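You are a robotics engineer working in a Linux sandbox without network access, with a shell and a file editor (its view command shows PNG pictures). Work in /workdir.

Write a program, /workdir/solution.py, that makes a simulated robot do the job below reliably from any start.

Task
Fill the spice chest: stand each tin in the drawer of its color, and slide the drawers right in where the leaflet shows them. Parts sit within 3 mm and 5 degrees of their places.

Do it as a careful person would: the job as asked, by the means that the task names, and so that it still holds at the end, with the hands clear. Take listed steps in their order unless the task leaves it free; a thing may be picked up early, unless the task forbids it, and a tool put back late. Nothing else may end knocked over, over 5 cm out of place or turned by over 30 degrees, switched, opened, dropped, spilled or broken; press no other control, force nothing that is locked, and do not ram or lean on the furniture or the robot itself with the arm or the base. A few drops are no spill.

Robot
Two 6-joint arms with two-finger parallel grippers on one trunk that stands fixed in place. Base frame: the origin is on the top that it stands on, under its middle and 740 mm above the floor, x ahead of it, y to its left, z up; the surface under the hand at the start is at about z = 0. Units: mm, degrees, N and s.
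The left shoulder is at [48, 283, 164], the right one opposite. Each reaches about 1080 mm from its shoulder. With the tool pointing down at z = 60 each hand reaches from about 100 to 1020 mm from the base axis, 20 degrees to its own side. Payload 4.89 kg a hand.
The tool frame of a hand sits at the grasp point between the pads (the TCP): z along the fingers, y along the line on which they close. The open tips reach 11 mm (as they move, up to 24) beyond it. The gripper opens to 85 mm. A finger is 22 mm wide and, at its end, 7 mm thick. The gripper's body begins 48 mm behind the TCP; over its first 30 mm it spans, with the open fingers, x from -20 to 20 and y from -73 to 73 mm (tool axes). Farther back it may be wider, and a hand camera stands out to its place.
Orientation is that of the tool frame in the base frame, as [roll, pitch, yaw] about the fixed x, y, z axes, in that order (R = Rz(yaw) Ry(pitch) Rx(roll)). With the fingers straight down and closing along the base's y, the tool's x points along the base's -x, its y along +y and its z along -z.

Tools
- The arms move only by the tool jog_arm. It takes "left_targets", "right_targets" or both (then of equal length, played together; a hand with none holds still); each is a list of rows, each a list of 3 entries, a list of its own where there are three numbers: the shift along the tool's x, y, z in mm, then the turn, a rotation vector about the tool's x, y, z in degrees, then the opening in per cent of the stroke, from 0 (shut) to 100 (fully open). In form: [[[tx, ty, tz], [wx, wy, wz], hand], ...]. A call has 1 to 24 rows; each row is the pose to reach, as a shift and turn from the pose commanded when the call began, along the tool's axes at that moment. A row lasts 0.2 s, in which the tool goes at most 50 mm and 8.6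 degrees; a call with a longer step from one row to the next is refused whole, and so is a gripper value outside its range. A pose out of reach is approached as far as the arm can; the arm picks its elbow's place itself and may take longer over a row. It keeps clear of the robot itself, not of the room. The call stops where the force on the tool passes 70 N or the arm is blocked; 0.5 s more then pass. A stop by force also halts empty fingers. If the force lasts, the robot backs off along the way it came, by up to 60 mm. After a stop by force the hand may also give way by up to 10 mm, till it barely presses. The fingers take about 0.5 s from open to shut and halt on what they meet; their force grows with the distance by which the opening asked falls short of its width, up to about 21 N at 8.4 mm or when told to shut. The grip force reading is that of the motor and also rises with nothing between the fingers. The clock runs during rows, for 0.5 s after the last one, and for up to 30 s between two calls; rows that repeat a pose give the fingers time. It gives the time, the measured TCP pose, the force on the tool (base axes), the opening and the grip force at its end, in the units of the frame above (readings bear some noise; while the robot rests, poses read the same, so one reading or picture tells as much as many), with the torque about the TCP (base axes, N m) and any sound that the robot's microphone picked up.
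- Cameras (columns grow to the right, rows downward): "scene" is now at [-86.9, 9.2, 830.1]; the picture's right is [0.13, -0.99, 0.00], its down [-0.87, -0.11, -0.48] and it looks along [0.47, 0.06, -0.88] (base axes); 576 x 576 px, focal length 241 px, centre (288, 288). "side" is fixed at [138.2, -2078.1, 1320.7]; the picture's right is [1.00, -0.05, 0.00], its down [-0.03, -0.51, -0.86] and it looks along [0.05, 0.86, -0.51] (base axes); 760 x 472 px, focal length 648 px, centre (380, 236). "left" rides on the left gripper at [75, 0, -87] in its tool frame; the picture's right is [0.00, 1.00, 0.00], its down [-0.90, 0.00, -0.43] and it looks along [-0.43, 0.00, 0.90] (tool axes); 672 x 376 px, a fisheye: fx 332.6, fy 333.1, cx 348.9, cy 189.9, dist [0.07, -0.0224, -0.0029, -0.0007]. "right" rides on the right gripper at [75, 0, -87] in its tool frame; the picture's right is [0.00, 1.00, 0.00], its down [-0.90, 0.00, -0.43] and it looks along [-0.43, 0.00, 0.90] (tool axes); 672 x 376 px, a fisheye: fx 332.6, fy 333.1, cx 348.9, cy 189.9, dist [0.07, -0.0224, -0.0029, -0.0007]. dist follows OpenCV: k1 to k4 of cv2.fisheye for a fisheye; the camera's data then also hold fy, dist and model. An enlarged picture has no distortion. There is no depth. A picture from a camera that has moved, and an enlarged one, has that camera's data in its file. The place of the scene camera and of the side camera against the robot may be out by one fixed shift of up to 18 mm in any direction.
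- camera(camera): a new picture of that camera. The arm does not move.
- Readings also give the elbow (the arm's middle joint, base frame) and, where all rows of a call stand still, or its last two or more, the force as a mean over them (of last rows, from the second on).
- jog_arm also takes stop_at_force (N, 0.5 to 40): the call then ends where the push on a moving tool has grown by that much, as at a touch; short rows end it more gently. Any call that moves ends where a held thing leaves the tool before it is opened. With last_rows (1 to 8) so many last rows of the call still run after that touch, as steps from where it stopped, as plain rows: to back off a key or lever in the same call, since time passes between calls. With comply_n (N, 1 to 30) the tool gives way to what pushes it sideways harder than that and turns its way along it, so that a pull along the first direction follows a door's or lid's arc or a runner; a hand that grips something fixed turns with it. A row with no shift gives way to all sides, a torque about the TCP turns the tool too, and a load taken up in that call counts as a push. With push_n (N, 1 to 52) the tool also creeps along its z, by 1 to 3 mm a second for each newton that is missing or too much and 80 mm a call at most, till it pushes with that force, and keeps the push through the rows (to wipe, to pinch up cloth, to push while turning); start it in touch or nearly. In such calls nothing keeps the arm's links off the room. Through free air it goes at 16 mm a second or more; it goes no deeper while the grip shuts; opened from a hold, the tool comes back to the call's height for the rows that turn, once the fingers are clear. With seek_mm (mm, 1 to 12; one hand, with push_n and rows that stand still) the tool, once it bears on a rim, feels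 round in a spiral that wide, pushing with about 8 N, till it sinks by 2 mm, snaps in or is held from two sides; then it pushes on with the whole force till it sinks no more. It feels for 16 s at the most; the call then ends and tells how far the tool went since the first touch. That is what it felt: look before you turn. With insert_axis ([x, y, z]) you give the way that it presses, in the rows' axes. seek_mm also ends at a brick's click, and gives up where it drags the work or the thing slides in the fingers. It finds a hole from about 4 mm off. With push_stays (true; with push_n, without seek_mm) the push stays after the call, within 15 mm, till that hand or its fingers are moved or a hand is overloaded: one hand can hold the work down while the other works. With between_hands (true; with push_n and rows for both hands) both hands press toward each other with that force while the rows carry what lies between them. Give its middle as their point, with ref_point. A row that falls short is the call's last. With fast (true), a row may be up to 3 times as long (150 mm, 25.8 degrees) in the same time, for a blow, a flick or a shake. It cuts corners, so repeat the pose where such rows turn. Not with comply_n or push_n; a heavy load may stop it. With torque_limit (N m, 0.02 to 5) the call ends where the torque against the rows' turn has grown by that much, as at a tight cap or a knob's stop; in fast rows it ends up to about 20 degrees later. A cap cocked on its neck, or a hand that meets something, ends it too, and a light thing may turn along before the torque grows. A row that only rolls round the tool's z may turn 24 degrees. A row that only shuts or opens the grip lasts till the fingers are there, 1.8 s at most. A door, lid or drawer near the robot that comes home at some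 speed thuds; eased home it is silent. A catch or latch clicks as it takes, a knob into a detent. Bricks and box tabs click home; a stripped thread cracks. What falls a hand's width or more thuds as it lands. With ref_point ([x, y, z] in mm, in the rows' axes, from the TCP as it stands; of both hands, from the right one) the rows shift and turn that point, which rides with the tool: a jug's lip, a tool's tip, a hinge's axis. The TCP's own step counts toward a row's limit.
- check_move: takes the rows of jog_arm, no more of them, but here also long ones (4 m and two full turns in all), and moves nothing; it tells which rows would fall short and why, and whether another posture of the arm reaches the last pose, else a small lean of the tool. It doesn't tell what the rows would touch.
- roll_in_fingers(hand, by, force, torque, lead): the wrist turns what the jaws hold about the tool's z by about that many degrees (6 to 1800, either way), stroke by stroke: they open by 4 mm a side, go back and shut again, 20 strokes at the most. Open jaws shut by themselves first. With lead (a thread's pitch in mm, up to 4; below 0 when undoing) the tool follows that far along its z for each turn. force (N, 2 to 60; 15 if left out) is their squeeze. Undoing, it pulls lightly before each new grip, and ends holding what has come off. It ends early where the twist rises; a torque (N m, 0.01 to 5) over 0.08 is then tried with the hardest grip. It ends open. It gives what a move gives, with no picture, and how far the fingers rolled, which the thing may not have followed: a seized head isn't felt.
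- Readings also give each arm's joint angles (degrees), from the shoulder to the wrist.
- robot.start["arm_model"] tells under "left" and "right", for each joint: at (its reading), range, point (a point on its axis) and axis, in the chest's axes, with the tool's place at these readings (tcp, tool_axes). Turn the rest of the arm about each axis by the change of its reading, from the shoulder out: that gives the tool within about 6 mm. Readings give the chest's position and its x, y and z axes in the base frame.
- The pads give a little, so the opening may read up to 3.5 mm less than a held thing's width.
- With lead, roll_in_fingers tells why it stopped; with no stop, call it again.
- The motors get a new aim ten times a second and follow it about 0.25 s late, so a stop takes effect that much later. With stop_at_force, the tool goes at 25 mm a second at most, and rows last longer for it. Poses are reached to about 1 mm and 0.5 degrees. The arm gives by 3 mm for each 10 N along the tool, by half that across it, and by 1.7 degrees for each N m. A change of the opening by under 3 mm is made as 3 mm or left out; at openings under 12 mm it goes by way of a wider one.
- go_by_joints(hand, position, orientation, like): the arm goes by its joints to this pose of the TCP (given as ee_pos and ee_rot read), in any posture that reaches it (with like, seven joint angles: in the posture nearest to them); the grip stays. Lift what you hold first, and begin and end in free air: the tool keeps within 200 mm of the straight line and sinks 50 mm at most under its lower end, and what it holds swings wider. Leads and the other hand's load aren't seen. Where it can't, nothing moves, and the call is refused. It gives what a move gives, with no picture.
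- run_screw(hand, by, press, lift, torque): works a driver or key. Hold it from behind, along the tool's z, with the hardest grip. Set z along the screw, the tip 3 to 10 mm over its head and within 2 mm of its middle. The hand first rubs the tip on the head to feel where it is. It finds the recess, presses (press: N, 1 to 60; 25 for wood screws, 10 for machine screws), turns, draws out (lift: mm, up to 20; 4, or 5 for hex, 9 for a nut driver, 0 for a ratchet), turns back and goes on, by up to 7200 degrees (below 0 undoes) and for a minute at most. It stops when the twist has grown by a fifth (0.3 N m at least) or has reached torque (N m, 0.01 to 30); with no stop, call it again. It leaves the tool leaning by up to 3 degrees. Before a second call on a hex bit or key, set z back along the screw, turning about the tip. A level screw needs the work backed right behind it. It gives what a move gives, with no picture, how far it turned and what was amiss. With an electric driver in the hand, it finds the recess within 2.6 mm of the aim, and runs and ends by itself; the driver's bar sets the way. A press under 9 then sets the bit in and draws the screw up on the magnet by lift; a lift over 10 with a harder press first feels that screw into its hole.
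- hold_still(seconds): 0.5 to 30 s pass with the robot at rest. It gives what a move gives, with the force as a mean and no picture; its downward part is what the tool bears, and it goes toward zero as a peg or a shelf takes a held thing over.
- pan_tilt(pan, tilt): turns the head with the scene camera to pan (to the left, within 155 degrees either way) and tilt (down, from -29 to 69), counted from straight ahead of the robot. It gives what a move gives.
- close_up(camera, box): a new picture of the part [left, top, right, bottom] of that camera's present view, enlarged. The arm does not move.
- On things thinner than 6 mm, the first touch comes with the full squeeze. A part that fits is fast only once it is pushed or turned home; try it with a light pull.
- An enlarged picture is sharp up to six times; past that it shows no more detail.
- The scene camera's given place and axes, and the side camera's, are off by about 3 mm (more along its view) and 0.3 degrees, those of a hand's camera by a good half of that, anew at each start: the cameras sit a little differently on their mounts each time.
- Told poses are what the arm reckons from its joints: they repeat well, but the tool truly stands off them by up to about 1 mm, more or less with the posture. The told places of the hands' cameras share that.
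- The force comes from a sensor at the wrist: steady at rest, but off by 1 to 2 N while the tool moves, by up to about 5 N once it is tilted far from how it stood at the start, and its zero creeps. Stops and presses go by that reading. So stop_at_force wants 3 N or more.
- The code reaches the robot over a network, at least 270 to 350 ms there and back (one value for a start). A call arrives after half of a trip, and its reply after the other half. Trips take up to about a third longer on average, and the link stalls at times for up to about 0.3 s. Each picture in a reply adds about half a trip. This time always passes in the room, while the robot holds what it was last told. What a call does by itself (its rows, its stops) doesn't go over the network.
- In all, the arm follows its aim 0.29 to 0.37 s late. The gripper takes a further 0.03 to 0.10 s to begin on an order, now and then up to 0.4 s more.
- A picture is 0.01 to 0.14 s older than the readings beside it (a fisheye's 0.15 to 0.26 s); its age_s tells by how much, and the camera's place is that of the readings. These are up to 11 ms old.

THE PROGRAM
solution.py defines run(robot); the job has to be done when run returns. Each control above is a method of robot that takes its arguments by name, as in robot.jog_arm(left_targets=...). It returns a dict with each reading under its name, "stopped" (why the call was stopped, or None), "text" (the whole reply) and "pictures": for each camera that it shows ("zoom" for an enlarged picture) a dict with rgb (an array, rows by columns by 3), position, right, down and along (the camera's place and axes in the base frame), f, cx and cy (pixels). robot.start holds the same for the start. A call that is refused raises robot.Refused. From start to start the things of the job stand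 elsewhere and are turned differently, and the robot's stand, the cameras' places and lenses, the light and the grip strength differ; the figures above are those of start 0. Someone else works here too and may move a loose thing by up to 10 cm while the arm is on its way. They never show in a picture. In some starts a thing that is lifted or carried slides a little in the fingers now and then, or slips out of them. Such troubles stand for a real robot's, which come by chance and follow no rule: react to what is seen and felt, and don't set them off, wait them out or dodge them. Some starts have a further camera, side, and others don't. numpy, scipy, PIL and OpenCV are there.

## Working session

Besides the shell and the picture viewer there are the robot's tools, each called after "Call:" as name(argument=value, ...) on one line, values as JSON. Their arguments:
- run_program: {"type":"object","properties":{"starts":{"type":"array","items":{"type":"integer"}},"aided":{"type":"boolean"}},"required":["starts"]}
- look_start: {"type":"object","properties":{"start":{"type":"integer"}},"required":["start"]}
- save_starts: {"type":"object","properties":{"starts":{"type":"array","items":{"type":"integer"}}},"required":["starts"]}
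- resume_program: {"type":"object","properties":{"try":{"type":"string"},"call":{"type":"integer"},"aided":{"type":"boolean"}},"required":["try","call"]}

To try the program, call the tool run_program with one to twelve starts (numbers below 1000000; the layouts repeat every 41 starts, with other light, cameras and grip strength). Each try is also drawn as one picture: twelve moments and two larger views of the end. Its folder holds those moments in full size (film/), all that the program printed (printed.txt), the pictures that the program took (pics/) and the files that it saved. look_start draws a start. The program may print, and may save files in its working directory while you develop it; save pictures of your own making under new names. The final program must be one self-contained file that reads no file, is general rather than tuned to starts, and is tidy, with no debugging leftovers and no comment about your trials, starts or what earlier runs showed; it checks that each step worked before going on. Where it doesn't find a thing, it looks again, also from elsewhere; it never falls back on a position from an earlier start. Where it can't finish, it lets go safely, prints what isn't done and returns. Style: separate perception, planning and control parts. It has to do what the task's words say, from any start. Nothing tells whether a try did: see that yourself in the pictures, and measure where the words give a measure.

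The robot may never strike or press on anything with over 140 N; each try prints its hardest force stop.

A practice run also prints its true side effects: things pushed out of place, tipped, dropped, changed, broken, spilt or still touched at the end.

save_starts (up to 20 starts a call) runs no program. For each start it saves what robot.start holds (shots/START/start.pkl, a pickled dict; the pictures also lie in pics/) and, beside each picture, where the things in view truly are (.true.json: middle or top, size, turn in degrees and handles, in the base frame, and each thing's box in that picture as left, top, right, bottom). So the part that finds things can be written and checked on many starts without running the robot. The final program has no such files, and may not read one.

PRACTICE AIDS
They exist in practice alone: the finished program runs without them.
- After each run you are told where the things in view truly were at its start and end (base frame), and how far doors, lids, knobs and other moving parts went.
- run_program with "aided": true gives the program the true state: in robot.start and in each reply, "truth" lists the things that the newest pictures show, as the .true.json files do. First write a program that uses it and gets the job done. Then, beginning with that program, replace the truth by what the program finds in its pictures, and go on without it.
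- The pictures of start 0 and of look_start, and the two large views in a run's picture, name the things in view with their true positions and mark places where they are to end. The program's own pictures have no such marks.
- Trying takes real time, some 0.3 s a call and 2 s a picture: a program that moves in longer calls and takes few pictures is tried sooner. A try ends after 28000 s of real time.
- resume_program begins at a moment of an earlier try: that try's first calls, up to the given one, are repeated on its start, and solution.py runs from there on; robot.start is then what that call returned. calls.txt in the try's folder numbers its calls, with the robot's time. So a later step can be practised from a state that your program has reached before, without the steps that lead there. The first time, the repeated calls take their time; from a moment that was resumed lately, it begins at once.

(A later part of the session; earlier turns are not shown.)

```bash
cd /workdir && cat src/50_moves.py
```

```text
# ======================================================================================
# Planning: grasps and moves
# ======================================================================================

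HOVER, FINGER_MARGIN = 70.0, 2.0
STEEPEST_LEAN = 52.0
# How far past an expected touch the hand aims.
OVERSHOOT = 4.0
PARKED = {hand: pointing_down(0, 190 * arm.side, 715, -70 * arm.side) for hand, arm in ARMS.items()}
OTHER = {"left": "right", "right": "left"}


@dataclass(eq=False)
class Grasp:
    """The tool's pose in the frame of the thing, the width between the pads, and a dislike."""

    tool: np.ndarray
    width: float
    cost: float = 0.0

    def as_taken(self, tool):
        """The grasp of a hand that shut at `tool`; the pads draw the thing square between them."""
        off = inverse(self.tool) @ tool
        kept = frame(turn(turn_vector(off[:3, :3]) * Y), off[:3, 3] * (1, 0, 1))
        return Grasp(self.tool @ kept, self.width)


def ring_of_grasps(shape, closing, width, places):
    """Grasps that close along one axis and come from all round it.

    Each place is a point, how far the fingertips reach past it, and a cost.
    """
    grasps, balls = [], hand_balls(min(width + 7, FULL_OPENING))
    for angle, side, (point, depth, cost) in itertools.product(range(0, 360, 15), (1, -1), places):
        way = turn(angle * closing) @ np.roll(closing, 1)
        tool = frame(np.array([np.cross(side * closing, way), side * closing, way]).T,
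                     np.add(point, (depth - tip_reach(width)) * way))
        if (shape.boxes.distance(apply(tool, balls[:, :3])) - balls[:, 3]).min() > 1.8:
            grasps.append(Grasp(tool, width, cost))
    return grasps


GRASPS = {
    TIN: ring_of_grasps(TIN, Y, TIN_WIDTH, [((0, 0, 22), 6, 0), ((0, 0, 22), -2, 1),
                                            ((9, 0, 22), -2, 9), ((-9, 0, 22), -2, 9)])
    + ring_of_grasps(TIN, X, TIN_LENGTH, [((0, 0, 22), 4, 5), ((0, 7, 22), 0, 14), ((0, -7, 22), 0, 14)])
    + ring_of_grasps(TIN, Z, TIN_HEIGHT, [((0, 0, 22), 4, 5)]),
    DRAWER: ring_of_grasps(DRAWER, Y, TRAY_WIDTH, [((23, 0, 11), 8, 0), ((23, 0, 11), 3, 5),
                                                   ((35, 0, 11), 8, 8), ((35, 0, 11), 3, 12),
                                                   ((48, 0, 11), 8, 16)])
    + ring_of_grasps(DRAWER, Y, PLATE_SIZE, [((-3.4, 0, 30), 4, 14)])
    + ring_of_grasps(DRAWER, X, PLATE_THICKNESS, [((-3.4, 0, 42), 8, 12), ((-3.4, 0, 46), 8, 16)])
    + ring_of_grasps(DRAWER, X, TRAY_LENGTH + PLATE_THICKNESS, [((29.5, 0, 13), -10, 40)])}

# Ways to lie other than upright, for turning a thing over in two moves.
SIDE_RESTS = {TIN: (Y, -Y, X, -X), DRAWER: (Y, -Y, -X)}

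# In the frame of a bay: the lane in which its drawer is lowered and slid in.
LANE = Boxes.spanning([(-112, -8, -54, 54, -5, 150)])
# In the frame of the chest: where no part is put out of the way.
FORECOURT = Boxes.spanning([(-85, 0, -130, 130, 0, 100)])


def lean(tool):
    return np.degrees(np.arccos(np.clip(-tool[..., 2, 2], -1, 1)))


@dataclass
class Move:
    """Carry a thing to a goal, which is a pose in the frame of the `anchor` if there is one."""

    thing: Thing
    hand: str
    grasp: Grasp
    goal: np.ndarray
    anchor: Thing = None

    @property
    def target(self):
        return self.goal if self.anchor is None else self.anchor.pose @ self.goal


@dataclass
class Push:
    """Push a drawer that lies in the mouth of its bay right in."""

    thing: Thing
    hand: str


@dataclass
class Way:
    """Tool poses from free air to the work, and the opening for coming or going empty."""

    poses: list
    opening: float


class Planner:
    """Chooses the next move. `hand` is the one that is out; `grip` is how it holds the scene's
    held thing; `assumed` gives things other poses than they have, or takes them away.

    `margin` is the least gap that the fingers keep. A move that is under way makes do with less.
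    `mishaps` are the hands and tool poses with which something has gone wrong.
    """

    def __init__(self, scene, hand, grip=None, margin=FINGER_MARGIN, mishaps=(), assumed=()):
        self.scene, self.hand, self.grip, self.margin, self.mishaps = scene, hand, grip, margin, mishaps
        self.layout = {thing: thing.pose for thing in scene.things} | dict(assumed)
        self.hands = [hand] if scene.held else [hand, OTHER[hand]]
        self._ways_to_take = {}

    def assuming(self, changes):
        return Planner(self.scene, self.hand, self.grip, self.margin, self.mishaps, self.layout | changes)

    def shunned(self, hand, tool):
        """What has gone wrong twice is not tried again."""
        return sum(hand == other and close(tool, pose, 8, 10) for other, pose in self.mishaps) > 1

    def room(self, hand, without=()):
        things = Boxes.joined(thing.shape.boxes.at(pose) for thing, pose in self.layout.items()
                              if pose is not None and thing not in without)
        return FreeRoom(ARMS[hand], things, surroundings(self.scene.room_origin),
                        parked_balls(OTHER[hand]), spare=self.margin)

    def load(self, group, tool, slack=0.0):
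        """What a hand at `tool` carries, as balls in the tool frame."""
        points = np.concatenate([apply(inverse(tool) @ self.layout[thing], thing.shape.skin)
                                 for thing in group])
        return np.column_stack([points, np.full(len(points), -slack)])

    def group(self, thing):
        return [thing, *self.scene.riders(thing)]

    # ----- can a hand get at it?

    def access(self, hand, group, grasp):
        """The way by which a hand lifts the group from where it lies, or sets it there."""
        tool = self.layout[group[0]] @ grasp.tool
        room = self.room(hand, without=group)
        if (lean(tool) > STEEPEST_LEAN or self.shunned(hand, tool)
                or room.clearance(tool, grasp.width) < self.margin - 1):
            return None
        opening = self._opening(hand, tool, grasp)
        if opening is None:
            return None
        load = self.load(group, tool, slack=2.5)
        for aside in (0, -25, 30, 60):
            first = (3 if aside else 6) * Z + aside * self.scene.chest.pose[:3, 0]
            poses = [shifted(tool, first + rise * Z) for rise in (HOVER, 45, 20, 0)]
            if room.clearance(poses, grasp.width, load) > self.margin - 1:
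                return Way([poses[0], poses[-1], tool], opening)
        return None

    def _opening(self, hand, tool, grasp, extras=(18, 12, 7)):
        """The opening with which the empty hand best comes and goes along its fingers."""
        room, poses = self.room(hand), [slid(tool, -back * Z) for back in (0, 12, 25, 45, HOVER)]
        best = (self.margin - 0.5, None)
        for extra in extras:
            opening = min(grasp.width + extra, FULL_OPENING)
            gap = room.clearance(poses, opening)
            if gap > best[0] + 0.5:
                best = (gap, opening)
            if gap > 2.9:
                break
        return best[1]

    def way_to_take(self, thing, hand, grasp):
        if (hand, grasp, thing) not in self._ways_to_take:
            self._ways_to_take[hand, grasp, thing] = self.access(hand, self.group(thing), grasp)
        return self._ways_to_take[hand, grasp, thing]

    def way_to_deliver(self, move):
        """Two poses to stop at and look, then those at which the thing touches down."""
        if move.anchor is self.scene.chest:
            return self._way_into_bay(move)
        there = self.assuming(self.scene.moving(move.thing, move.target))
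        way = there.access(move.hand, self.group(move.thing), move.grasp)
        if way is None or not close(way.poses[1], way.poses[2], 10, 1):
            return None
        above, _, tool = way.poses
        if move.anchor is None:
            return Way([above, shifted(tool, 12 * Z), tool], way.opening)
        aside = slid(shifted(above, 15 * Z), -35 * X)
        if there.room(move.hand).clearance(aside, move.grasp.width) < TRANSIT_MARGIN:
            aside = above
        return Way([aside, shifted(tool, (TRAY_HEIGHT + 6) * Z), tool], way.opening)

    def _way_into_bay(self, move):
        group, grasp = self.group(move.thing), move.grasp

        def tool_at(out, up):
            return slid(move.target, (-out, 0, up)) @ grasp.tool

        if lean(tool_at(0, 0)) > 25 or self.shunned(move.hand, tool_at(0, 0)):
            return None
        entry, room = TRAY_LENGTH + 7, self.room(move.hand, without=group)
        load = self.load(group, self.layout[move.thing] @ grasp.tool)
        if room.clearance([tool_at(entry, up) for up in (HOVER, 45, 20, 4)], grasp.width, load) < self.margin:
            return None
        gaps = {out: room.clearance([tool_at(back, 0) for back in (out, entry)], grasp.width)
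                for out in range(30, 55, 2)}
        wanted = np.clip(max(gaps.values()), self.margin, FINGER_MARGIN)
        for out in [out for out, gap in gaps.items() if gap >= wanted]:
            there = self.assuming(self.scene.moving(move.thing, slid(move.target, -out * X)))
            opening = there._opening(move.hand, tool_at(out, 0), grasp, extras=(10, 7))
            if opening is not None:
                return Way([tool_at(entry, up) for up in (HOVER, 6, 0)] + [tool_at(out, 0)], opening)
        return None

    def way_to_push(self, push):
        """Down before the knob with shut fingers, then along the bay."""
        colour = push.thing.colour
        bay, left = self.scene.bay(colour), self.scene.way_left(colour)
        if left is None:
            return None
        sideways = apply(inverse(bay) @ push.thing.pose, -KNOB_REACH * X)[1]
        at_knob = pointing_down(-KNOB_REACH - FINGER_WIDTH / 2, 0, KNOB_HEIGHT - 12 + tip_reach(0))
        before = bay @ shifted(at_knob, (-left - 6, sideways, 0))
        poses = [shifted(before, HOVER * Z), before, bay @ shifted(at_knob, OVERSHOOT * X)]
        room = self.room(push.hand, without=self.group(push.thing))
        samples = np.concatenate([leg.sampled(8, 4) for leg in Leg.chain(*poses)])
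        free = room.clearance(samples, 0.0) > self.margin - 0.5 and not self.shunned(push.hand, poses[-1])
        return Way(poses, 0.0) if free else None

    # ----- single moves

    def _first_hand(self, *places):
        """The hand that is out, unless more has gone wrong for it near these places."""
        def mishaps(hand):
            return sum(hand == other and np.linalg.norm(pose[:3, 3] - places, axis=1).min() < 70
                       for other, pose in self.mishaps)

        return min(self.hands, key=lambda hand: mishaps(hand) // 2)

    def _holds(self, thing, goal):
        """(cost, hand, grasp) for the grasps that lean little enough here and at the goal."""
        grasps = GRASPS[thing.shape]
        tools = np.array([grasp.tool for grasp in grasps])
        here, there = lean(self.layout[thing] @ tools), lean(goal @ tools)
        costs = 0.3 * (here + there) + [grasp.cost for grasp in grasps]
        first = self._first_hand(apply(self.layout[thing], thing.shape.middle), goal[:3, 3])
        holds = [(costs[i] + 15 * (hand != first), hand, grasps[i]) for hand in self.hands
                 for i in np.flatnonzero(np.maximum(here, there) < STEEPEST_LEAN)]
        return sorted(holds, key=lambda hold: hold[0])

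    def carry(self, thing, goals, anchor=None, limit=np.inf, suits=lambda goal: True):
        """A move to the first of the goals that suits and can be reached at a cost within the limit."""
        held = thing is self.scene.held
        for goal in goals:
            target = goal if anchor is None else anchor.pose @ goal
            holds = [(0.0, self.hand, self.grip)] if held else (
                hold for hold in self._holds(thing, target)
                if hold[0] < limit and self.way_to_take(thing, *hold[1:]))
            for count, (_, hand, grasp) in enumerate(itertools.islice(holds, 40 if anchor else 16)):
                if count == 0 and not suits(goal):
                    break
                move = Move(thing, hand, grasp, goal, anchor)
                way, tool = self.way_to_deliver(move), self.layout[thing] @ grasp.tool
                if way and self.room(hand, without=self.group(thing)).route(
                        tool if held else self.way_to_take(thing, hand, grasp).poses[0], way.poses[0],
                        grasp.width, self.load(self.group(thing), tool)):
                    return move
        return None

    def seat_tin(self, colour):
        tin, drawer = self.scene.tins[colour], self.scene.drawers[colour]
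        seats = [TIN_AIM, TIN_AIM @ frame(turn(180 * Z))]
        seats.sort(key=lambda seat: apart(drawer.pose @ seat, tin.pose)[1])
        return self.carry(tin, seats, drawer, limit=14) or self.carry(tin, seats, drawer, limit=36)

    def insert_drawer(self, colour):
        return self.carry(self.scene.drawers[colour], [frame(pos=BAYS[LEAFLET[colour]])],
                          self.scene.chest, limit=34)

    def push_drawer(self, colour):
        pushes = (Push(self.scene.drawers[colour], hand) for hand in self.hands)
        return next((push for push in pushes if self.way_to_push(push)), None)

    # ----- putting things where they are easier to work with

    def level_under(self, shape, pose):
        """The height of the board or of the top, if the thing's whole footprint is over one of them."""
        points = apply(inverse(self.scene.board.pose) @ pose, shape.corners)
        beyond = (np.abs(points[:, :2]) - BOARD.high[:2]).max(1)
        return BOARD_THICKNESS if beyond.max() < 6 else 0.0 if beyond.min() > 1 else None

    def _plain_grasps(self, shape):
        upright = [grasp for grasp in GRASPS[shape] if lean(grasp.tool) < 1]
        if shape is DRAWER:
            return [grasp for grasp in upright if grasp.cost == 0 and grasp.tool[0, 0] < 0]
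        return [grasp for grasp in upright if grasp.cost == 1]

    def handy(self, thing, pose):
        """Whether the job can go on from this pose: the tin goes in and the drawer lifts out."""
        tin, drawer = self.scene.tins[thing.colour], self.scene.drawers[thing.colour]
        seat = (pose if thing is drawer else drawer.pose) @ TIN_SEAT
        seated = self.assuming({thing: pose} | {tin: seat})
        seating = [hand for hand in ARMS if any(seated.access(hand, [tin], grasp)
                                                for grasp in self._plain_grasps(TIN))]
        if thing is tin:
            there = self.assuming({tin: pose})
            return any(all(there.access(hand, [tin], grasp) for grasp in self._plain_grasps(TIN))
                       for hand in seating or ARMS)
        return bool(seating) and any(seated.access(hand, [drawer, tin], grasp)
                                     for hand in ARMS for grasp in self._plain_grasps(DRAWER))

    def ready_for_tin(self, drawer):
        level = self.level_under(DRAWER, drawer.pose)
        return (tilt(drawer.pose) < 3 and level is not None and abs(drawer.pose[2, 3] - level) < 3
                and self.handy(drawer, drawer.pose))

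    def spots(self, thing, ups, barred):
        """Free, flat places outside the `barred` boxes, the best first, with one of the thing's
        directions `ups` upward."""
        scene, shape, chest = self.scene, thing.shape, self.scene.chest.pose
        others = [other.shape.boxes.at(pose) for other, pose in self.layout.items()
                  if pose is not None and other not in (scene.board, *self.group(thing))]
        others = Boxes.joined(others + [MAST_FOOT.grown(20), barred])
        places = apply(chest, lattice(np.arange(-220, 130, 20), np.arange(-340, 341, 20), [10]))
        gaps = others.distance(places)
        keep = (gaps > 35) & (places[:, 0] > 110)
        places, gaps = places[keep], gaps[keep]
        ideal = apply(chest, (-75, 0, 0))
        place_costs = (0.25 * np.linalg.norm(places - thing.middle, axis=1)
                       + 0.3 * np.linalg.norm(places - ideal, axis=1)
                       + 2 * np.maximum(shape.size + 35 - gaps, 0))
        rots = spun(ups, 30)
        turn_costs = np.array([0.15 * apart(frame(rot), thing.pose)[1]
                               + 0.3 * abs(heading(rot)) * (shape is DRAWER) for rot in rots])
        for index in np.argsort((place_costs[:, None] + turn_costs).ravel())[:4000]:
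            place, rot = places[index // len(rots)], rots[index % len(rots)]
            pose = frame(rot, place - rot @ shape.middle)
            level = self.level_under(shape, pose)
            if level is not None:
                pose = shifted(pose, (level - apply(pose, shape.corners)[:, 2].min()) * Z)
                skin = apply(pose, shape.skin)
                edge = np.abs(apply(inverse(scene.board.pose), skin)[:, :2]) - BOARD.high[:2]
                if others.distance(skin).min() > 14 and np.abs(edge.max(1)).min() > 5:
                    yield pose

    def put_aside(self, thing, *boxes):
        return self.restage(thing, Boxes.joined([FORECOURT.at(self.scene.chest.pose), *boxes]))

    def _spread_spots(self, thing, ups, barred, count):
        spread = []
        for pose in self.spots(thing, ups, barred):
            if not any(close(pose, other, 45, 10) for other in spread):
                spread.append(pose)
                if len(spread) == count:
                    break
        return spread

    def restage(self, thing, barred=NOTHING):
        """A move that leaves the thing upright and handy or, failing that, a step nearer to it."""
        upright = self._spread_spots(thing, [Z], barred, 70)
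        by_key = {id(pose): pose for pose in upright}
        handy = functools.cache(lambda key: self.handy(thing, by_key[key]))
        for limit in (14, 30, np.inf):
            move = self.carry(thing, upright, limit=limit, suits=lambda pose: handy(id(pose)))
            if move:
                return move
        move = self.carry(thing, upright)
        if move is None and (tilt(thing.pose) > 60 or thing is self.scene.held):
            return self._turn_over(thing, barred)
        return move

    def _turn_over(self, thing, barred):
        """Lays a fallen thing so that it can be stood up next, or else so that it can be laid on a side."""
        def turnable(pose, ups):
            there = self.assuming({thing: pose})
            return any(there.access(hand, [thing], grasp) for up in ups
                       for _, hand, grasp in there._holds(thing, frame(least_turn(up, Z))))

        sides, as_it_lies = SIDE_RESTS[thing.shape], [thing.pose[2, :3]]
        lying = self._spread_spots(thing, sides, barred, 160)
        move = self.carry(thing, lying, suits=lambda pose: turnable(pose, [Z]))
        if move or thing is self.scene.held:
            return move or self.carry(thing, lying)
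        return self.carry(thing, self._spread_spots(thing, as_it_lies, barred, 160),
                          suits=lambda pose: turnable(pose, sides))

    # ----- what to do next

    def next_move(self, colour, play):
        """The next move toward having this colour's drawer filled and in, or None.

        A tin that stands more than `play` off the middle of its tray is stood there again.
        """
        scene, held = self.scene, self.scene.held
        tin, drawer = scene.tins[colour], scene.drawers[colour]
        lane = LANE.at(scene.bay(colour))
        in_lane = [part for part in self._loose_parts() if part not in (held, *self.group(drawer), tin)
                   and lane.distance(apply(part.pose, part.shape.skin)).min() < 0]
        if in_lane:
            subject, tries = in_lane[0], [lambda plan: plan.put_aside(in_lane[0])]
        elif scene.loaded(colour) and scene.way_left(colour) is not None:
            subject, tries = None, [lambda plan: plan.push_drawer(colour)]
        elif scene.loaded(colour):
            subject, tries = drawer, [lambda plan: plan.insert_drawer(colour),
                                      lambda plan: plan.restage(drawer)]
            if held is None and scene.off_centre(colour) > play:
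                tries.insert(0, lambda plan: plan.seat_tin(colour))
        elif held is not drawer and self.ready_for_tin(drawer):
            subject, tries = tin, [lambda plan: plan.seat_tin(colour), lambda plan: plan.restage(tin)]
        else:
            subject, tries = drawer, [lambda plan: plan.restage(drawer)]
        if held not in (None, subject):
            return self.put_aside(held)
        return next(filter(None, (attempt(self) for attempt in tries)), None) or self._make_room(
            subject or drawer, tries)

    def _loose_parts(self):
        """The parts that may be moved: not those in the bays, and a filled drawer as one."""
        riders = self.scene.carried()
        return [part for part in self.scene.parts if part.pose is not None and part not in riders]

    def _make_room(self, subject, tries):
        """A move that takes away a neighbour which stands in the way of all the tries."""
        if self.scene.held:
            return None
        distance = {part: np.linalg.norm(part.middle - subject.middle) for part in self._loose_parts()
                    if part is not subject}
        near = sorted((part for part in distance if distance[part] < 150), key=distance.get)
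        in_the_way = [part for part in near[:3] if any(
            attempt(self.assuming(self.scene.moving(part, None))) for attempt in tries)]
        round_it = Boxes.spanning([(-110, 110) * 3]).at(frame(pos=subject.middle))
        return next(filter(None, (self.put_aside(part, round_it) for part in in_the_way or near)), None)


@functools.cache
def parked_balls(hand):
    return ARMS[hand].balls(PARKED[hand], FULL_OPENING)
```

```bash
cd /workdir && cat src/60_control.py src/70_job.py
```

```text
# ======================================================================================
# Control
# ======================================================================================

class Trouble(Exception):
    """A step did not go as planned."""


class Driver:
    """Moves the arms, works the grippers and takes the pictures.

    Once an arm has knocked against something, all moves are slow and end at a light touch.
    """

    MAX_ROWS, TURN_STEP, LIGHT_TOUCH = 24, 7.6, 12.0

    def __init__(self, robot):
        self.robot, self.reading = robot, robot.start
        self.asked = {hand: self.opening(hand) for hand in ARMS}
        self.knocks = 0

    def pose(self, hand):
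        rot = Rotation.from_euler("xyz", self.reading[f"{hand}_ee_rot"], degrees=True).as_matrix()
        return frame(rot, self.reading[f"{hand}_ee_pos"])

    def opening(self, hand):
        return float(np.clip(self.reading[f"{hand}_gripper_width"], 0, FULL_OPENING))

    def force(self, hand):
        return np.array(self.reading[f"{hand}_ft_force"])

    def balls(self, hand):
        return ARMS[hand].balls(self.pose(hand), self.opening(hand))

    def _jog(self, hand, poses, **guards):
        """Plays up to 24 poses and tells why the call was stopped, if it was."""
        back, percent = inverse(self.pose(hand)), 100 * self.asked[hand] / FULL_OPENING
        rows = [[step[:3, 3].tolist(), turn_vector(step[:3, :3]).tolist(), float(percent)]
                for step in back @ np.asarray(poses)]
        try:
            self.reading = self.robot.jog_arm(**{f"{hand}_targets": rows}, **guards)
        except self.robot.Refused as refusal:
            return f"the call was refused ({refusal})"
        return self.reading["stopped"]

    def _rows(self, leg, step):
        """Poses for the rows of one leg, easing in and out."""
        need = max(leg.length / step, leg.angle / self.TURN_STEP, 0.01)
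        for count in itertools.count(1):
            from_end = np.minimum(np.arange(count), np.arange(count)[::-1])
            speed = np.minimum(1, 0.35 + 0.4 * from_end)
            if speed.sum() >= need:
                return list(leg.at(np.cumsum(speed) / speed.sum()))

    def follow(self, hand, path, step=44.0, **guards):
        """Goes along the legs with `step` mm a row; tells why it stopped short, if it did."""
        if self.knocks:
            guards.setdefault("stop_at_force", self.LIGHT_TOUCH)
        calls = [[]]
        for leg in path:
            rows = self._rows(leg, step)
            if calls[-1] and len(calls[-1]) + len(rows) > self.MAX_ROWS:
                calls.append([])
            for row in rows:
                if len(calls[-1]) == self.MAX_ROWS:
                    calls.append([])
                calls[-1].append(row)
        for rows in calls:
            stopped = self._jog(hand, rows, **guards)
            distance, angle = apart(self.pose(hand), rows[-1])
            if stopped or distance > 6 or angle > 3:
                return stopped or "the arm fell short"
        return None

    def move(self, hand, goal, step=44.0, **guards):
        return self.follow(hand, [Leg(self.pose(hand), goal)], step, **guards)

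    def set_opening(self, hand, opening):
        opening = float(np.clip(opening, 0, FULL_OPENING))
        if opening != self.asked[hand]:
            self.asked[hand] = opening
            self._jog(hand, [self.pose(hand)] * 2)

    def close_up(self, hand, box):
        return self.robot.close_up(camera=hand, box=[int(v) for v in box])["pictures"]["zoom"]


# ======================================================================================
# The job
# ======================================================================================

WIDE_BOX, NEAR_BOX = (124, 0, 574, 250), (149, 20, 549, 376)
HOME_WITHIN = 1.8
# How far a tin may stand off the middle of its tray; each new attempt is judged a little more mildly.
FIRST_PLAY, MORE_PLAY = 1.5, 0.3
CORRECTION_LIMIT = np.array([1.5, 0.9, 0])
MOVES_PER_COLOUR, ROUNDS, MOST_KNOCKS, MOST_DEAD_ENDS = 18, 2, 3, 2
# Rows of places above the top, as (x, z), from which it is searched.
SEARCH_ROWS = ((215, 352), (215, 352), (300, 270), (170, 280))


@contextlib.contextmanager
def reporting(subject, kind=Trouble):
    """Tells of a trouble and lets the job go on."""
    try:
        yield
    except kind as trouble:
        print(f"{subject}: {trouble}.")


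class Job:
    """Looks, plans one move, makes it, checks it, and so on until the chest is full."""

    def __init__(self, robot):
        self.driver, self.scene = Driver(robot), Scene()
        pictures = robot.start["pictures"]
        self.cameras = {hand: Camera(inverse(self.driver.pose(hand)) @ told_pose(pictures[hand]))
                        for hand in ARMS}
        self.hand, self.grip = "right", None
        self.begin_afresh()

    def begin_afresh(self):
        """Forgets the attempts so far. `correction` shifts the hand, in its own axes, as it seats a tin."""
        self.mishaps, self.play, self.correction = [], FIRST_PLAY, np.zeros(3)

    @property
    def tool(self):
        return self.driver.pose(self.hand)

    def planner(self, under_way=True):
        if self.scene.held:
            self.scene.put(self.scene.held, self.tool @ inverse(self.grip.tool))
        return Planner(self.scene, self.hand, self.grip, 0.0 if under_way else FINGER_MARGIN, self.mishaps)

    def next_move(self, colour):
        return (self.planner(under_way=False).next_move(colour, self.play)
                or self.planner().next_move(colour, self.play))

    # ----- going about

    def room(self, hand, spare):
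        scene, other_arm = self.scene, self.driver.balls(OTHER[hand])
        if scene.room_origin is None:
            furniture = unseen_surroundings(self.driver.balls("left"))
            return FreeRoom(ARMS[hand], UNSEEN_WORK, furniture, other_arm, spare)
        things = scene.hulls(scene.moving(scene.held, None) if scene.held else {})
        return FreeRoom(ARMS[hand], things, surroundings(scene.room_origin), other_arm, spare)

    def path_to(self, goal, hand=None, spare=0.0):
        hand, plan = hand or self.hand, self.planner()
        load = plan.load(plan.group(self.scene.held), self.tool) if self.scene.held else None
        return self.room(hand, spare).route(self.driver.pose(hand), goal, self.driver.opening(hand), load)

    def travel(self, goal, hand=None):
        path = self.path_to(goal, hand) or self.path_to(goal, hand, spare=-2.0)
        if path is None:
            raise Trouble("there is no free way for the arm")
        self.follow(path, hand, step=30 if self.scene.held else 44)

    def follow(self, path, hand=None, **how):
        stopped = self.driver.follow(hand or self.hand, path, **how)
        self.check_grip()
        if stopped:
            self.driver.knocks += bool(self.driver.reading["stopped"])
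            raise Trouble(f"the arm was stopped on its way: {stopped}")

    def go(self, *poses, step=25, **guards):
        self.follow(Leg.chain(self.tool, *poses), step=step, **guards)

    def feel_to(self, pose, step, force):
        """Goes gently toward a pose until something is touched; tells how much of the way is left."""
        way = unit((pose - self.tool)[:3, 3])
        self.driver.move(self.hand, pose, step, stop_at_force=force)
        self.check_grip()
        return (pose - self.tool)[:3, 3] @ way

    def check_grip(self):
        held = self.scene.held
        if held and self.driver.opening(self.hand) < max(self.grip.width - 8, 2):
            self.let_go(self.grip.width + 18)
            self.lose(held)
            raise Trouble(f"the {held.name} slipped out of the fingers")

    def let_go(self, opening):
        self.planner()
        self.scene.held = self.grip = None
        self.driver.set_opening(self.hand, opening)

    def lose(self, thing):
        """Notes that a thing lies somewhere below where it was."""
        self.scene.put(thing, shifted(thing.pose, min(0, 45 - thing.middle[2]) * Z))
        for each in self.scene.moving(thing, None):
            each.lost = True

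    def use(self, hand):
        """Parks the arm that is out if the other one is wanted."""
        if hand != self.hand:
            self.travel(PARKED[self.hand])
            self.hand = hand
        if self.cameras[hand].board_tone is None:
            self.survey([self.scene.chest.pose[1, 3]])

    def leave_the_start(self):
        """Draws both hands straight back from under the shelf, and parks the left arm."""
        for hand in ARMS:
            self.driver.set_opening(hand, FULL_OPENING)
        for hand in sorted(ARMS, key=lambda hand: self.driver.pose(hand)[0, 3]):
            pose = self.driver.pose(hand)
            alone = FreeRoom(ARMS[hand], NOTHING, NOTHING, self.driver.balls(OTHER[hand]))
            ends = [shifted(pose, (x - pose[0, 3]) * X) for x in range(230, int(pose[0, 3]), 20)]
            ends.sort(key=lambda end: end[0, 3] - 4 * min(alone.clearance(end, FULL_OPENING), 10))
            paths = (Leg.chain(pose, end) for end in ends)
            path = next((path for path in paths if alone.allows(path, FULL_OPENING)), None)
            if path:
                self.follow(path, hand)
        if self.path_to(PARKED["left"], "left") is None:
            self.travel(PARKED["right"], "right")
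        self.travel(PARKED["left"], "left")

    # ----- looking

    def view(self, box, masked=None):
        """A picture from where the hand is, with the robot and the `masked` thing left out."""
        balls = [MAST, MAST_FOOT_BALLS] + [self.driver.balls(hand) for hand in ARMS]
        if masked:
            middle = apply(self.tool @ inverse(self.grip.tool), masked.shape.middle)
            balls.append([(*middle, masked.shape.size)])
        return View(self.driver.close_up(self.hand, box), self.cameras[self.hand], np.concatenate(balls))

    def look(self, *focus):
        """Measures these things, and what the hand holds, from where the hand is."""
        view, held = self.view(NEAR_BOX), self.scene.held
        if held:
            self.scene.put(held, view.tool @ inverse(self.grip.tool))
        self.scene.update([view], (*focus, held))
        if held:
            self.grip = Grasp(inverse(held.pose) @ view.tool, self.grip.width)

    def survey(self, ys, x=215, z=352):
        """Looks down on the top from a row of places; a hand's first pictures also set up its camera."""
        camera, views = self.cameras[self.hand], []
        if not self.scene.held:
            self.driver.set_opening(self.hand, FULL_OPENING)
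        for y in ys:
            path = next(filter(None, (self.path_to(pointing_down(x + ahead, y, z - ahead / 2))
                                      for ahead in (0, 40, -40, 80))), None)
            if path:
                self.follow(path)
                views.append(self.view(WIDE_BOX, masked=self.scene.held))
        if views and camera.board_tone is None:
            camera.offset, camera.board_tone = find_eye_offset(views), find_board_tone(views)
        if views:
            self.planner()
            self.scene.update(views)

    def look_near(self, thing):
        x, y, _ = thing.middle
        with reporting("Looking"):
            self.survey([y - 45, y + 45], x=np.clip(x + 20, 190, 330), z=260)

    def look_all_over(self, x, z, change_hands):
        with reporting("Looking"):
            if change_hands and not self.scene.held:
                self.travel(PARKED[self.hand])
                self.hand = OTHER[self.hand]
            self.survey(60 + ARMS[self.hand].side * np.array([240, 80, -80, -270]), x, z)

    def find(self, things):
        """Looks for lost things near where they were, then all over; tells whether all are found."""
        def lost():
            return [thing for thing in (self.scene.board, self.scene.chest, *things) if thing.lost]

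        for thing in lost():
            if thing.lost and thing.pose is not None:
                self.look_near(thing)
        for number, (x, z) in enumerate(SEARCH_ROWS):
            if lost():
                self.look_all_over(x, z, change_hands=number > 0)
        for thing in lost():
            print(f"The {thing.name} was not found.")
        return not lost()

    def inspect_bay(self, colour):
        """Measures the chest, and the drawer if it is there, from close before the bay."""
        self.driver.set_opening(self.hand, FULL_OPENING)
        self.travel(self.scene.bay(colour) @ pointing_down(-25, 0, 115))
        self.look(self.scene.chest, *[self.scene.drawers[colour]] * (self.scene.way_left(colour) is not None))

    # ----- the moves

    def fetch(self, move):
        """Picks the thing up, unless it turns out to lie otherwise than the move was planned for."""
        thing, grasp, planned = move.thing, move.grasp, move.thing.pose
        way = self.planner().way_to_take(thing, self.hand, grasp)
        if way is None:
            return
        self.driver.set_opening(self.hand, way.opening)
        self.travel(slid(way.poses[-1], -HOVER * Z))
        group, load = self.planner().group(thing), self.load_of(thing)
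        self.look(*group)
        plan = self.planner()
        if thing.lost or not close(planned, thing.pose, 9, 7) or self.load_of(thing) not in (load, "centred"):
            return
        way = plan.way_to_take(thing, self.hand, grasp)
        if way is None or not plan.way_to_deliver(move):
            return
        tool = way.poses[-1]
        self.driver.set_opening(self.hand, way.opening)
        self.go(slid(tool, -(HOVER - 10) * Z))
        if self.feel_to(tool, step=4, force=6) > 4:
            self.back_off()
            raise Trouble(f"the fingers met something on their way down to the {thing.name}")
        self.driver.set_opening(self.hand, 0)
        if not -5 < self.driver.opening(self.hand) - grasp.width < 3:
            self.driver.set_opening(self.hand, way.opening)
            self.back_off()
            raise Trouble(f"the fingers did not close on the {thing.name} as they should")
        self.scene.held, self.grip = thing, grasp.as_taken(inverse(thing.pose) @ self.tool)
        self.go(*way.poses[1::-1])

    def load_of(self, thing):
        """Whether a thing is empty, or has a tin in it that is centred or off centre."""
        if not self.scene.riders(thing):
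            return "empty"
        return "off centre" if self.scene.off_centre(thing.colour) > self.play else "centred"

    def back_off(self):
        self.go(slid(self.tool, -HOVER * Z))

    def deliver(self, move):
        """Brings the held thing to its goal, measuring both at two stops on the way in."""
        self.travel(self.fresh_way(move).poses[0])
        planned, anchors = move.target, [move.anchor] if move.anchor else []
        self.look(*anchors)
        way = self.fresh_way(move)
        if not close(planned, move.target, 9, 7):
            return
        above = shifted(way.poses[1], 45 * Z)
        self.go(above)
        if self.feel_to(way.poses[1], step=5, force=6) > 2.5:
            self.go(above, step=10)
            raise Trouble(f"the {move.thing.name} met something on its way down")
        try:
            self.look()
            way = self.fresh_way(move)
            self.go(way.poses[1])
            height = self.touch_down(way.poses[2])
            if move.anchor is self.scene.chest:
                self.slide_in(*(shifted(pose, (height + 1.4) * Z) for pose in way.poses[2:]))
        except Trouble:
            self.go(way.poses[1], above, step=10)
            raise
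        self.let_go(way.opening)
        self.back_off()
        self.look(*self.planner().group(move.thing), *anchors)
        if move.anchor in self.scene.parts and self.scene.loaded(move.thing.colour):
            miss = self.scene.miss(move.thing.colour) @ self.tool[:3, :3]
            self.correction = np.clip(self.correction - 0.7 * miss, -CORRECTION_LIMIT, CORRECTION_LIMIT)
            self.play += MORE_PLAY

    def touch_down(self, pose):
        """Lowers the held thing until it bears on something; tells how far above the pose that is."""
        height = self.feel_to(shifted(pose, -OVERSHOOT * Z), step=2.5, force=4) - OVERSHOOT
        if height > 3:
            raise Trouble(f"the {self.scene.held.name} did not come down as far as it should")
        return height

    def slide_in(self, mouth, inside):
        """Lifts the held drawer just off the ledge and takes it into its bay as far as the fingers go."""
        self.go(mouth)
        if self.feel_to(inside, step=2.5, force=6) > 5:
            self.go(mouth, step=10)
            raise Trouble(f"the {self.scene.held.name} did not go in")
        self.feel_to(shifted(self.tool, -2 * Z), step=2.5, force=4)

    def fresh_way(self, move):
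        move.grasp = self.grip
        if move.anchor is self.scene.chest and not self.scene.loaded(move.thing.colour):
            raise Trouble(f"the tin is not in the {move.thing.name}")
        way = None if move.anchor and move.anchor.lost else self.planner().way_to_deliver(move)
        if way is None:
            raise Trouble(f"the {move.thing.name} cannot go where it was meant to")
        if move.anchor in self.scene.parts:
            way.poses = [slid(pose, self.correction) for pose in way.poses]
        return way

    def push_home(self, push, way):
        self.driver.set_opening(self.hand, 0)
        self.travel(way.poses[0])
        if self.feel_to(way.poses[1], step=5, force=6) > 2.5:
            self.back_off()
            raise Trouble(f"the fingers met something before the {push.thing.name}")
        short = self.feel_to(way.poses[2], step=2.5, force=5)
        bay = self.scene.bay(push.thing.colour)
        self.scene.put(push.thing, slid(bay, -max(short - OVERSHOOT, 0) * X))
        self.go(shifted(self.tool, -10 * bay[:3, 0]), shifted(self.tool, -10 * bay[:3, 0] + HOVER * Z))
        self.inspect_bay(push.thing.colour)

    def make(self, move):
        """Makes a move, and keeps in mind where the hand was to go if that goes wrong."""
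        with reporting(move.thing.name.capitalize()):
            self.use(move.hand)
            if isinstance(move, Push):
                way = self.planner().way_to_push(move)
                if way:
                    with self.aiming_at(way.poses[-1]):
                        self.push_home(move, way)
                return
            if not self.scene.held and move.thing.pose is not None:
                with self.aiming_at(move.thing.pose @ move.grasp.tool):
                    if move.anchor is self.scene.chest:
                        self.inspect_bay(move.thing.colour)
                    self.fetch(move)
            if self.scene.held:
                with self.aiming_at(move.target @ self.grip.tool):
                    self.deliver(move)

    @contextlib.contextmanager
    def aiming_at(self, tool):
        try:
            yield
        except Trouble:
            self.mishaps.append((self.hand, tool))
            raise

    # ----- the whole

    def done(self, colour):
        left = self.scene.way_left(colour)
        return (self.scene.loaded(colour) and not self.scene.drawers[colour].lost
                and left is not None and left < HOME_WITHIN)

    def fill(self, colour):
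        """Makes moves until the drawer of this colour is filled and in, or none is left to try."""
        self.begin_afresh()
        pair, dead_ends = [self.scene.drawers[colour], self.scene.tins[colour]], 0
        for _ in range(MOVES_PER_COLOUR):
            if self.done(colour):
                return
            if self.driver.knocks > MOST_KNOCKS:
                raise Trouble("the arm keeps meeting something")
            if not self.find(pair):
                return
            move = self.next_move(colour)
            if move:
                self.make(move)
                if move.thing not in pair:
                    self.find([move.thing])
                continue
            print(f"No way was found to go on with the {colour} drawer.")
            dead_ends += 1
            if dead_ends > MOST_DEAD_ENDS:
                return
            self.take_stock(pair, change_hands=dead_ends > 1)

    def take_stock(self, things, change_hands):
        """Frees the hand and looks anew, at these things and all round, in case any was misjudged."""
        self.set_down()
        self.look_all_over(*SEARCH_ROWS[0], change_hands)
        for thing in things:
            if thing.pose is not None:
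                self.look_near(thing)

    def set_down(self):
        """Puts down what the hand holds: in a free place or, failing that, right where it is."""
        for _ in range(5):
            move = self.scene.held and self.planner().put_aside(self.scene.held)
            if move:
                self.make(move)
        if self.scene.held:
            self.feel_to(shifted(self.tool, -self.tool[2, 3] * Z), step=5, force=5)
            self.let_go(self.grip.width + 10)
            self.back_off()

    def check_chest(self):
        """Takes the hand clear of the chest and looks over all drawers that are in."""
        self.driver.set_opening(self.hand, FULL_OPENING)
        self.travel(self.scene.chest.pose @ pointing_down(-20, 0, 190))
        self.look(*self.scene.riders(self.scene.chest))

    def run(self):
        self.leave_the_start()
        self.find(self.scene.parts)
        if self.scene.chest.lost:
            raise Trouble("the chest was not found")
        for _ in range(ROUNDS):
            for colour in LEAFLET:
                self.fill(colour)
                self.set_down()
            self.check_chest()
            if all(map(self.done, LEAFLET)):
                break
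        self.travel(self.scene.chest.pose @ pointing_down(-80, 0, 330))


def run(robot):
    job = Job(robot)
    with reporting("Gave up", Exception):
        job.run()
    with reporting("Letting go", Exception):
        job.set_down()
    open_steps = [colour for colour in LEAFLET if not job.done(colour)]
    print(f"Not done: {', '.join(open_steps)}." if open_steps else "All five drawers are filled and in.")
```

```bash
cd /workdir && cat src/40_routes.py; cat dev/hook_drop.py dev/drops.py dev/ed.py
```

```text
# ======================================================================================
# Planning: free room and routes
# ======================================================================================

# The gaps that an arm keeps: to the room, to the rest of the robot, to things that it passes,
# with its upper arm to the mast, and with its forearm and wrist to any thing.
ROOM_MARGIN, ROBOT_MARGIN, TRANSIT_MARGIN, MAST_MARGIN, WRIST_MARGIN = 12.0, 26.0, 10.0, 42.0, 35.0


def surroundings(origin, left_wall=648.0):
    """Room that the arms keep out of, laid out from the middle of the board: the shelf overhead
    with its brackets, the wall on the left, the leaflet behind and the next job on the right."""
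    overhead = [(x, 900, -2000, 2000, z, 1500) for x, z in ((22, 675), (72, 633), (132, 590), (202, 500))]
    spans = overhead + [(-2000, 900, left_wall, 2000, 0, 1500), (178, 900, -2000, 2000, 0, 100),
                        (222, 900, -2000, 2000, 0, 280), (-318, 900, -2000, -590, 0, 72)]
    return Boxes.spanning(spans).at(frame(pos=origin))


def unseen_surroundings(left_arm):
    """The same at its tightest, for as long as the board is not found. Where the left arm is, is free."""
    extent = (left_arm[:, 1] + left_arm[:, 3]).max()
    return surroundings((298, 0, 0), max(648.0, extent + ROOM_MARGIN + TRANSIT_MARGIN))


UNSEEN_WORK = Boxes.spanning([(90, 600, -330, 330, 0, 88), (270, 600, -330, 330, 0, 215)])


class FreeRoom:
    """Tells how much room one arm has among things and furniture, with the other arm standing still.

    `spare` is kept from the ends of the joints' ranges; below 0 it eases the gaps of paths too.
    """

    def __init__(self, arm, things, furniture, other_arm, spare=0.0):
        self.arm, self.things, self.spare = arm, things, spare
        self.fixed = Boxes.joined([furniture.grown(ROOM_MARGIN), MAST_FOOT.grown(6)])
        self.robot = np.concatenate([other_arm, MAST - (0, 0, 0, ROBOT_MARGIN - ROOM_MARGIN)])

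    def gaps(self, poses, opening, load=None):
        """Over the poses, the least gap to the things and the least to spare toward all else.

        Both are minus infinity if a pose is out of reach. `load` holds balls for what the hand
        carries, in the tool frame.
        """
        poses = np.reshape(poses, (-1, 4, 4))
        if not self.arm.reaches(poses, self.spare).all():
            return np.full(2, -np.inf)
        return np.min([(30.0, 30.0)] + [self._gaps(poses[i:i + 6], opening, load)
                                        for i in range(0, len(poses), 6)], 0)

    def clearance(self, poses, opening, load=None):
        return self.gaps(poses, opening, load).min()

    def _gaps(self, poses, opening, load):
        hand = balls_at(poses, hand_balls(round(opening)))
        upper, fore, wrist = self.arm.links(poses)
        own = np.concatenate([upper, fore[:, :-3], np.tile(self.arm.column, (len(poses), 1, 1))], 1)
        gaps = [(np.inf, self._between(np.concatenate([hand, wrist[:, -2:]], 1), own) - ROBOT_MARGIN),
                (np.inf, self._between(upper, MAST[None]) - MAST_MARGIN)]
        for part, margin in ((hand, 0), (upper, 0), (fore, WRIST_MARGIN), (wrist, WRIST_MARGIN)):
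            things, fixed, robot = self._round(part.reshape(-1, 4))
            gaps.append((things - margin, min(fixed, robot - ROBOT_MARGIN)))
        if load is not None:
            load = balls_at(poses, load)
            things, fixed, robot = self._round(load.reshape(-1, 4))
            gaps.append((min(things, robot + 4, self._between(load, own) + 4), fixed))
        return np.min(gaps, 0)

    def _round(self, balls):
        """The gaps from these balls to the things or the top, to the furniture, and to the robot."""
        centres, radii = balls[:, :3], balls[:, 3]
        middle = centres.mean(0)
        extent = (np.linalg.norm(centres - middle, axis=1) + radii).max() + 30 + WRIST_MARGIN
        things, fixed = (boxes.where(boxes.distances(middle[None])[0] < extent).distance(centres)
                         for boxes in (self.things, self.fixed))
        robot = self.robot[np.linalg.norm(self.robot[:, :3] - middle, axis=1) - self.robot[:, 3] < extent]
        return ((np.minimum(things, centres[:, 2]) - radii).min(), (fixed - radii).min(),
                self._between(balls[None], robot[None]))

    @staticmethod
    def _between(a, b):
        if not b.size:
            return np.inf
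        p, q = a[..., :3], b[..., :3]
        squared = dot(p, p)[:, :, None] + dot(q, q)[:, None] - 2 * p @ q.transpose(0, 2, 1)
        return (np.sqrt(np.maximum(squared, 0)) - a[:, :, None, 3] - b[:, None, :, 3]).min()

    def allows(self, path, opening, load=None):
        """Whether a path of straight legs is free, and does not wind the wrist past its end.

        The path may begin and end in a tight place, but must not be tighter on the way.
        """
        poses = np.concatenate([leg.sampled(8, 4) for leg in path])
        if (not self.arm.reaches(poses, self.spare).all()
                or np.abs(np.diff(self.arm.joints(poses), axis=0)).max() > 40):
            return False
        ends, wanted = poses[[0, -1]], np.array([TRANSIT_MARGIN, 3.0]) + min(self.spare, 0)
        at_ends = np.minimum(self.gaps(ends, opening, load) - 1, wanted)
        midway = np.linalg.norm(poses[:, None, :3, 3] - ends[:, :3, 3], axis=2).min(1) > 35
        return all(np.all(self.gaps(some, opening, load) >= least) for some, least in (
            (poses[::6], at_ends), (poses[midway], (wanted[0], at_ends[1])), (poses[~midway], at_ends)))

    def route(self, start, goal, opening, load=None):
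        """A short, low and free path between two poses, or None."""
        if self.clearance(goal, opening, load) < 0:
            return None
        joints = self.arm.joints([start, goal])
        spin = self.arm.side * (np.diff(joints[:, 5]) - np.diff(joints[:, 0]))[0]
        detours = self._detours(start[:3, 3], goal[:3, 3])
        paths = (Leg.through(start, goal, corners, spin) for corners in detours)
        return next((path for path in paths if self.allows(path, opening, load)), None)

    def _detours(self, a, b):
        """Candidate corner lists from a to b, the cheapest first."""
        side, options = self.arm.side, []
        for level in (0, 130, 165, 200, 250, 310, 380):
            if 0 < level <= min(a[2], b[2]):
                continue
            over_a, over_b = np.maximum(a, (-1e9, -1e9, level)), np.maximum(b, (-1e9, -1e9, level))
            y, z = (over_a + over_b)[1:] / 2
            vias = [[], [(230, y, z)], [(200, a[1], over_a[2]), (200, b[1], over_b[2])],
                    [(310, a[1], min(over_a[2], 320)), (310, b[1], min(over_b[2], 320))],
                    [(230, 120 * side, min(z, 360))], [(330, y, min(z, 300))],
                    [(150, 60 * side, 380)], [(120, 50 * side, 460)], [(300, 250 * side, min(z, 330))]]
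            for via in vias:
                corners = np.array([a, over_a, *via, over_b, b], float)
                length = np.linalg.norm(np.diff(corners, axis=0), axis=1).sum()
                options.append((length + 1.5 * max(level, min(a[2], b[2])) + 25 * len(via), corners))
        return [corners for _, corners in sorted(options, key=lambda option: option[0])]


class Leg:
    """A straight move. The tool spins about the vertical by about `spin` and leans as needed."""

    def __init__(self, start, end, spin=0.0):
        self.start, self.end = start, end
        quaternion = Rotation.from_matrix(end[:3, :3] @ start[:3, :3].T).as_quat()
        twist = 2 * np.degrees(np.arctan2(quaternion[2], quaternion[3]))
        self.spin = twist + 360 * np.round((spin - twist) / 360)
        self.lean = turn_vector(turn(-self.spin * Z) @ end[:3, :3] @ start[:3, :3].T)
        self.length = np.linalg.norm(end[:3, 3] - start[:3, 3])
        self.angle = np.hypot(self.spin, np.linalg.norm(self.lean))

    def at(self, shares):
        shares = np.reshape(shares, (-1, 1))
        poses = np.tile(self.start, (len(shares), 1, 1))
        poses[:, :3, :3] = turn(shares * self.spin * Z) @ turn(shares * self.lean) @ self.start[:3, :3]
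        poses[:, :3, 3] += shares * (self.end[:3, 3] - self.start[:3, 3])
        return poses

    def sampled(self, step, angle_step):
        count = int(max(self.length / step, self.angle / angle_step)) + 2
        return self.at(np.linspace(0, 1, count))

    @classmethod
    def through(cls, start, goal, corners, spin):
        """Legs through the corners; the first and the last one, up and down, do not turn."""
        whole = cls(start, goal, spin)
        lengths = np.linalg.norm(np.diff(corners[1:-1], axis=0), axis=1) + 1e-6
        shares = np.concatenate([[0, 0], np.cumsum(lengths) / lengths.sum(), [1]])
        poses = whole.at(shares)
        poses[:, :3, 3] = corners
        legs = [cls(a, b, share * whole.spin) for a, b, share in zip(poses, poses[1:], np.diff(shares))]
        return [leg for leg in legs if leg.length > 0.5 or leg.angle > 0.5] or [whole]

    @classmethod
    def chain(cls, *poses):
        return [cls(a, b) for a, b in zip(poses, poses[1:])]


# ---- practice: let each tin go above its drawer once ----
_dropped = set(); _rng = np.random.default_rng()
@_wrap(Job, "touch_down")
def _(old, self, pose):
    t = self.scene.held
    if t.shape is TIN and t not in _dropped and close(pose, self.scene.drawers[t.colour].pose @ TIN_SEAT @ self.grip.tool, 30, 400):
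        _dropped.add(t); d = self.scene.drawers[t.colour].pose
        off = d[:3, :3] @ np.array([_rng.uniform(0, 12), _rng.uniform(-9, 9), _rng.uniform(3, 25)])
        self.go(shifted(self.tool, off[2] * Z), shifted(self.tool, off)); _log("DROP", _r(off))
        self.driver.set_opening(self.hand, self.grip.width + 18); self.lose(t); self.let_go(self.grip.width + 18); self.lose(t)
        self.back_off()
        raise Trouble("practice drop")
    return old(self, pose)
@_wrap(Job, "go")
def _(old, self, *poses, **k):
    if k.get("step") == 10 and not self.scene.held: return
    return old(self, *poses, **k)
"first look after each practice drop"
import sys; sys.path.insert(0,'/workdir/dev')
from rep import *
import re
def cases(runs):
  for r in runs:
    for d in sorted(glob.glob(f'/workdir/runs/{r}*')):
        L=open(d+'/log.txt').read().splitlines()
        for k,l in enumerate(L):
            if 'practice drop' in l:
                c=l.split('PRINT ')[1].split()[0].lower(); i=next(int(re.search(r'#(\d+)',x)[1]) for x in L[k:] if 'LOOK' in x); yield d,i,c
if __name__=='__main__':
    ims=[]
    for d,i,c in cases(sys.argv[1:]):
        V,sc,f,rec=get(d,i); x=rec['truth'].get(c+' tin'); y=rec['truth'].get(c+' drawer'); a=scene_of(rec['after'],rec); t,dr=a.tins[c],a.drawers[c]
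        print(len(ims),d[-4:],i,c,'tin-dr',np.round(np.subtract(x['centre'],y['centre'])),'tilt',x['tilt'],y['tilt'],'| tin','LOST' if t.lost else err(t,rec)[[0,1,2,4]].round(),'drawer','LOST' if dr.lost else err(dr,rec)[[0,1,2,4]].round())
        v=min(V,key=lambda v:abs(v.project(np.array(y['centre']))[0]-336)); im=crop(v,canvas(v,3),np.array(y['centre'],float),65,320); cv2.putText(im,str(len(ims)),(5,20),0,.7,(0,255,255),2); ims.append(im)
    cv2.imwrite('/tmp/o.png',grid(ims,5))
def sub(f,a,b):
    f='/workdir/src/'+f if '/' not in f else f
    s=open(f).read(); assert s.count(a)==1,(f,s.count(a),a); open(f,'w').write(s.replace(a,b))
def between(f,a,b,new):
    f='/workdir/src/'+f if '/' not in f else f
    s=open(f).read(); assert s.count(a)==1,(f,s.count(a),a); i=s.index(a); j=s.index(b,i) if b else len(s); open(f,'w').write(s[:i]+new+s[j:])
```

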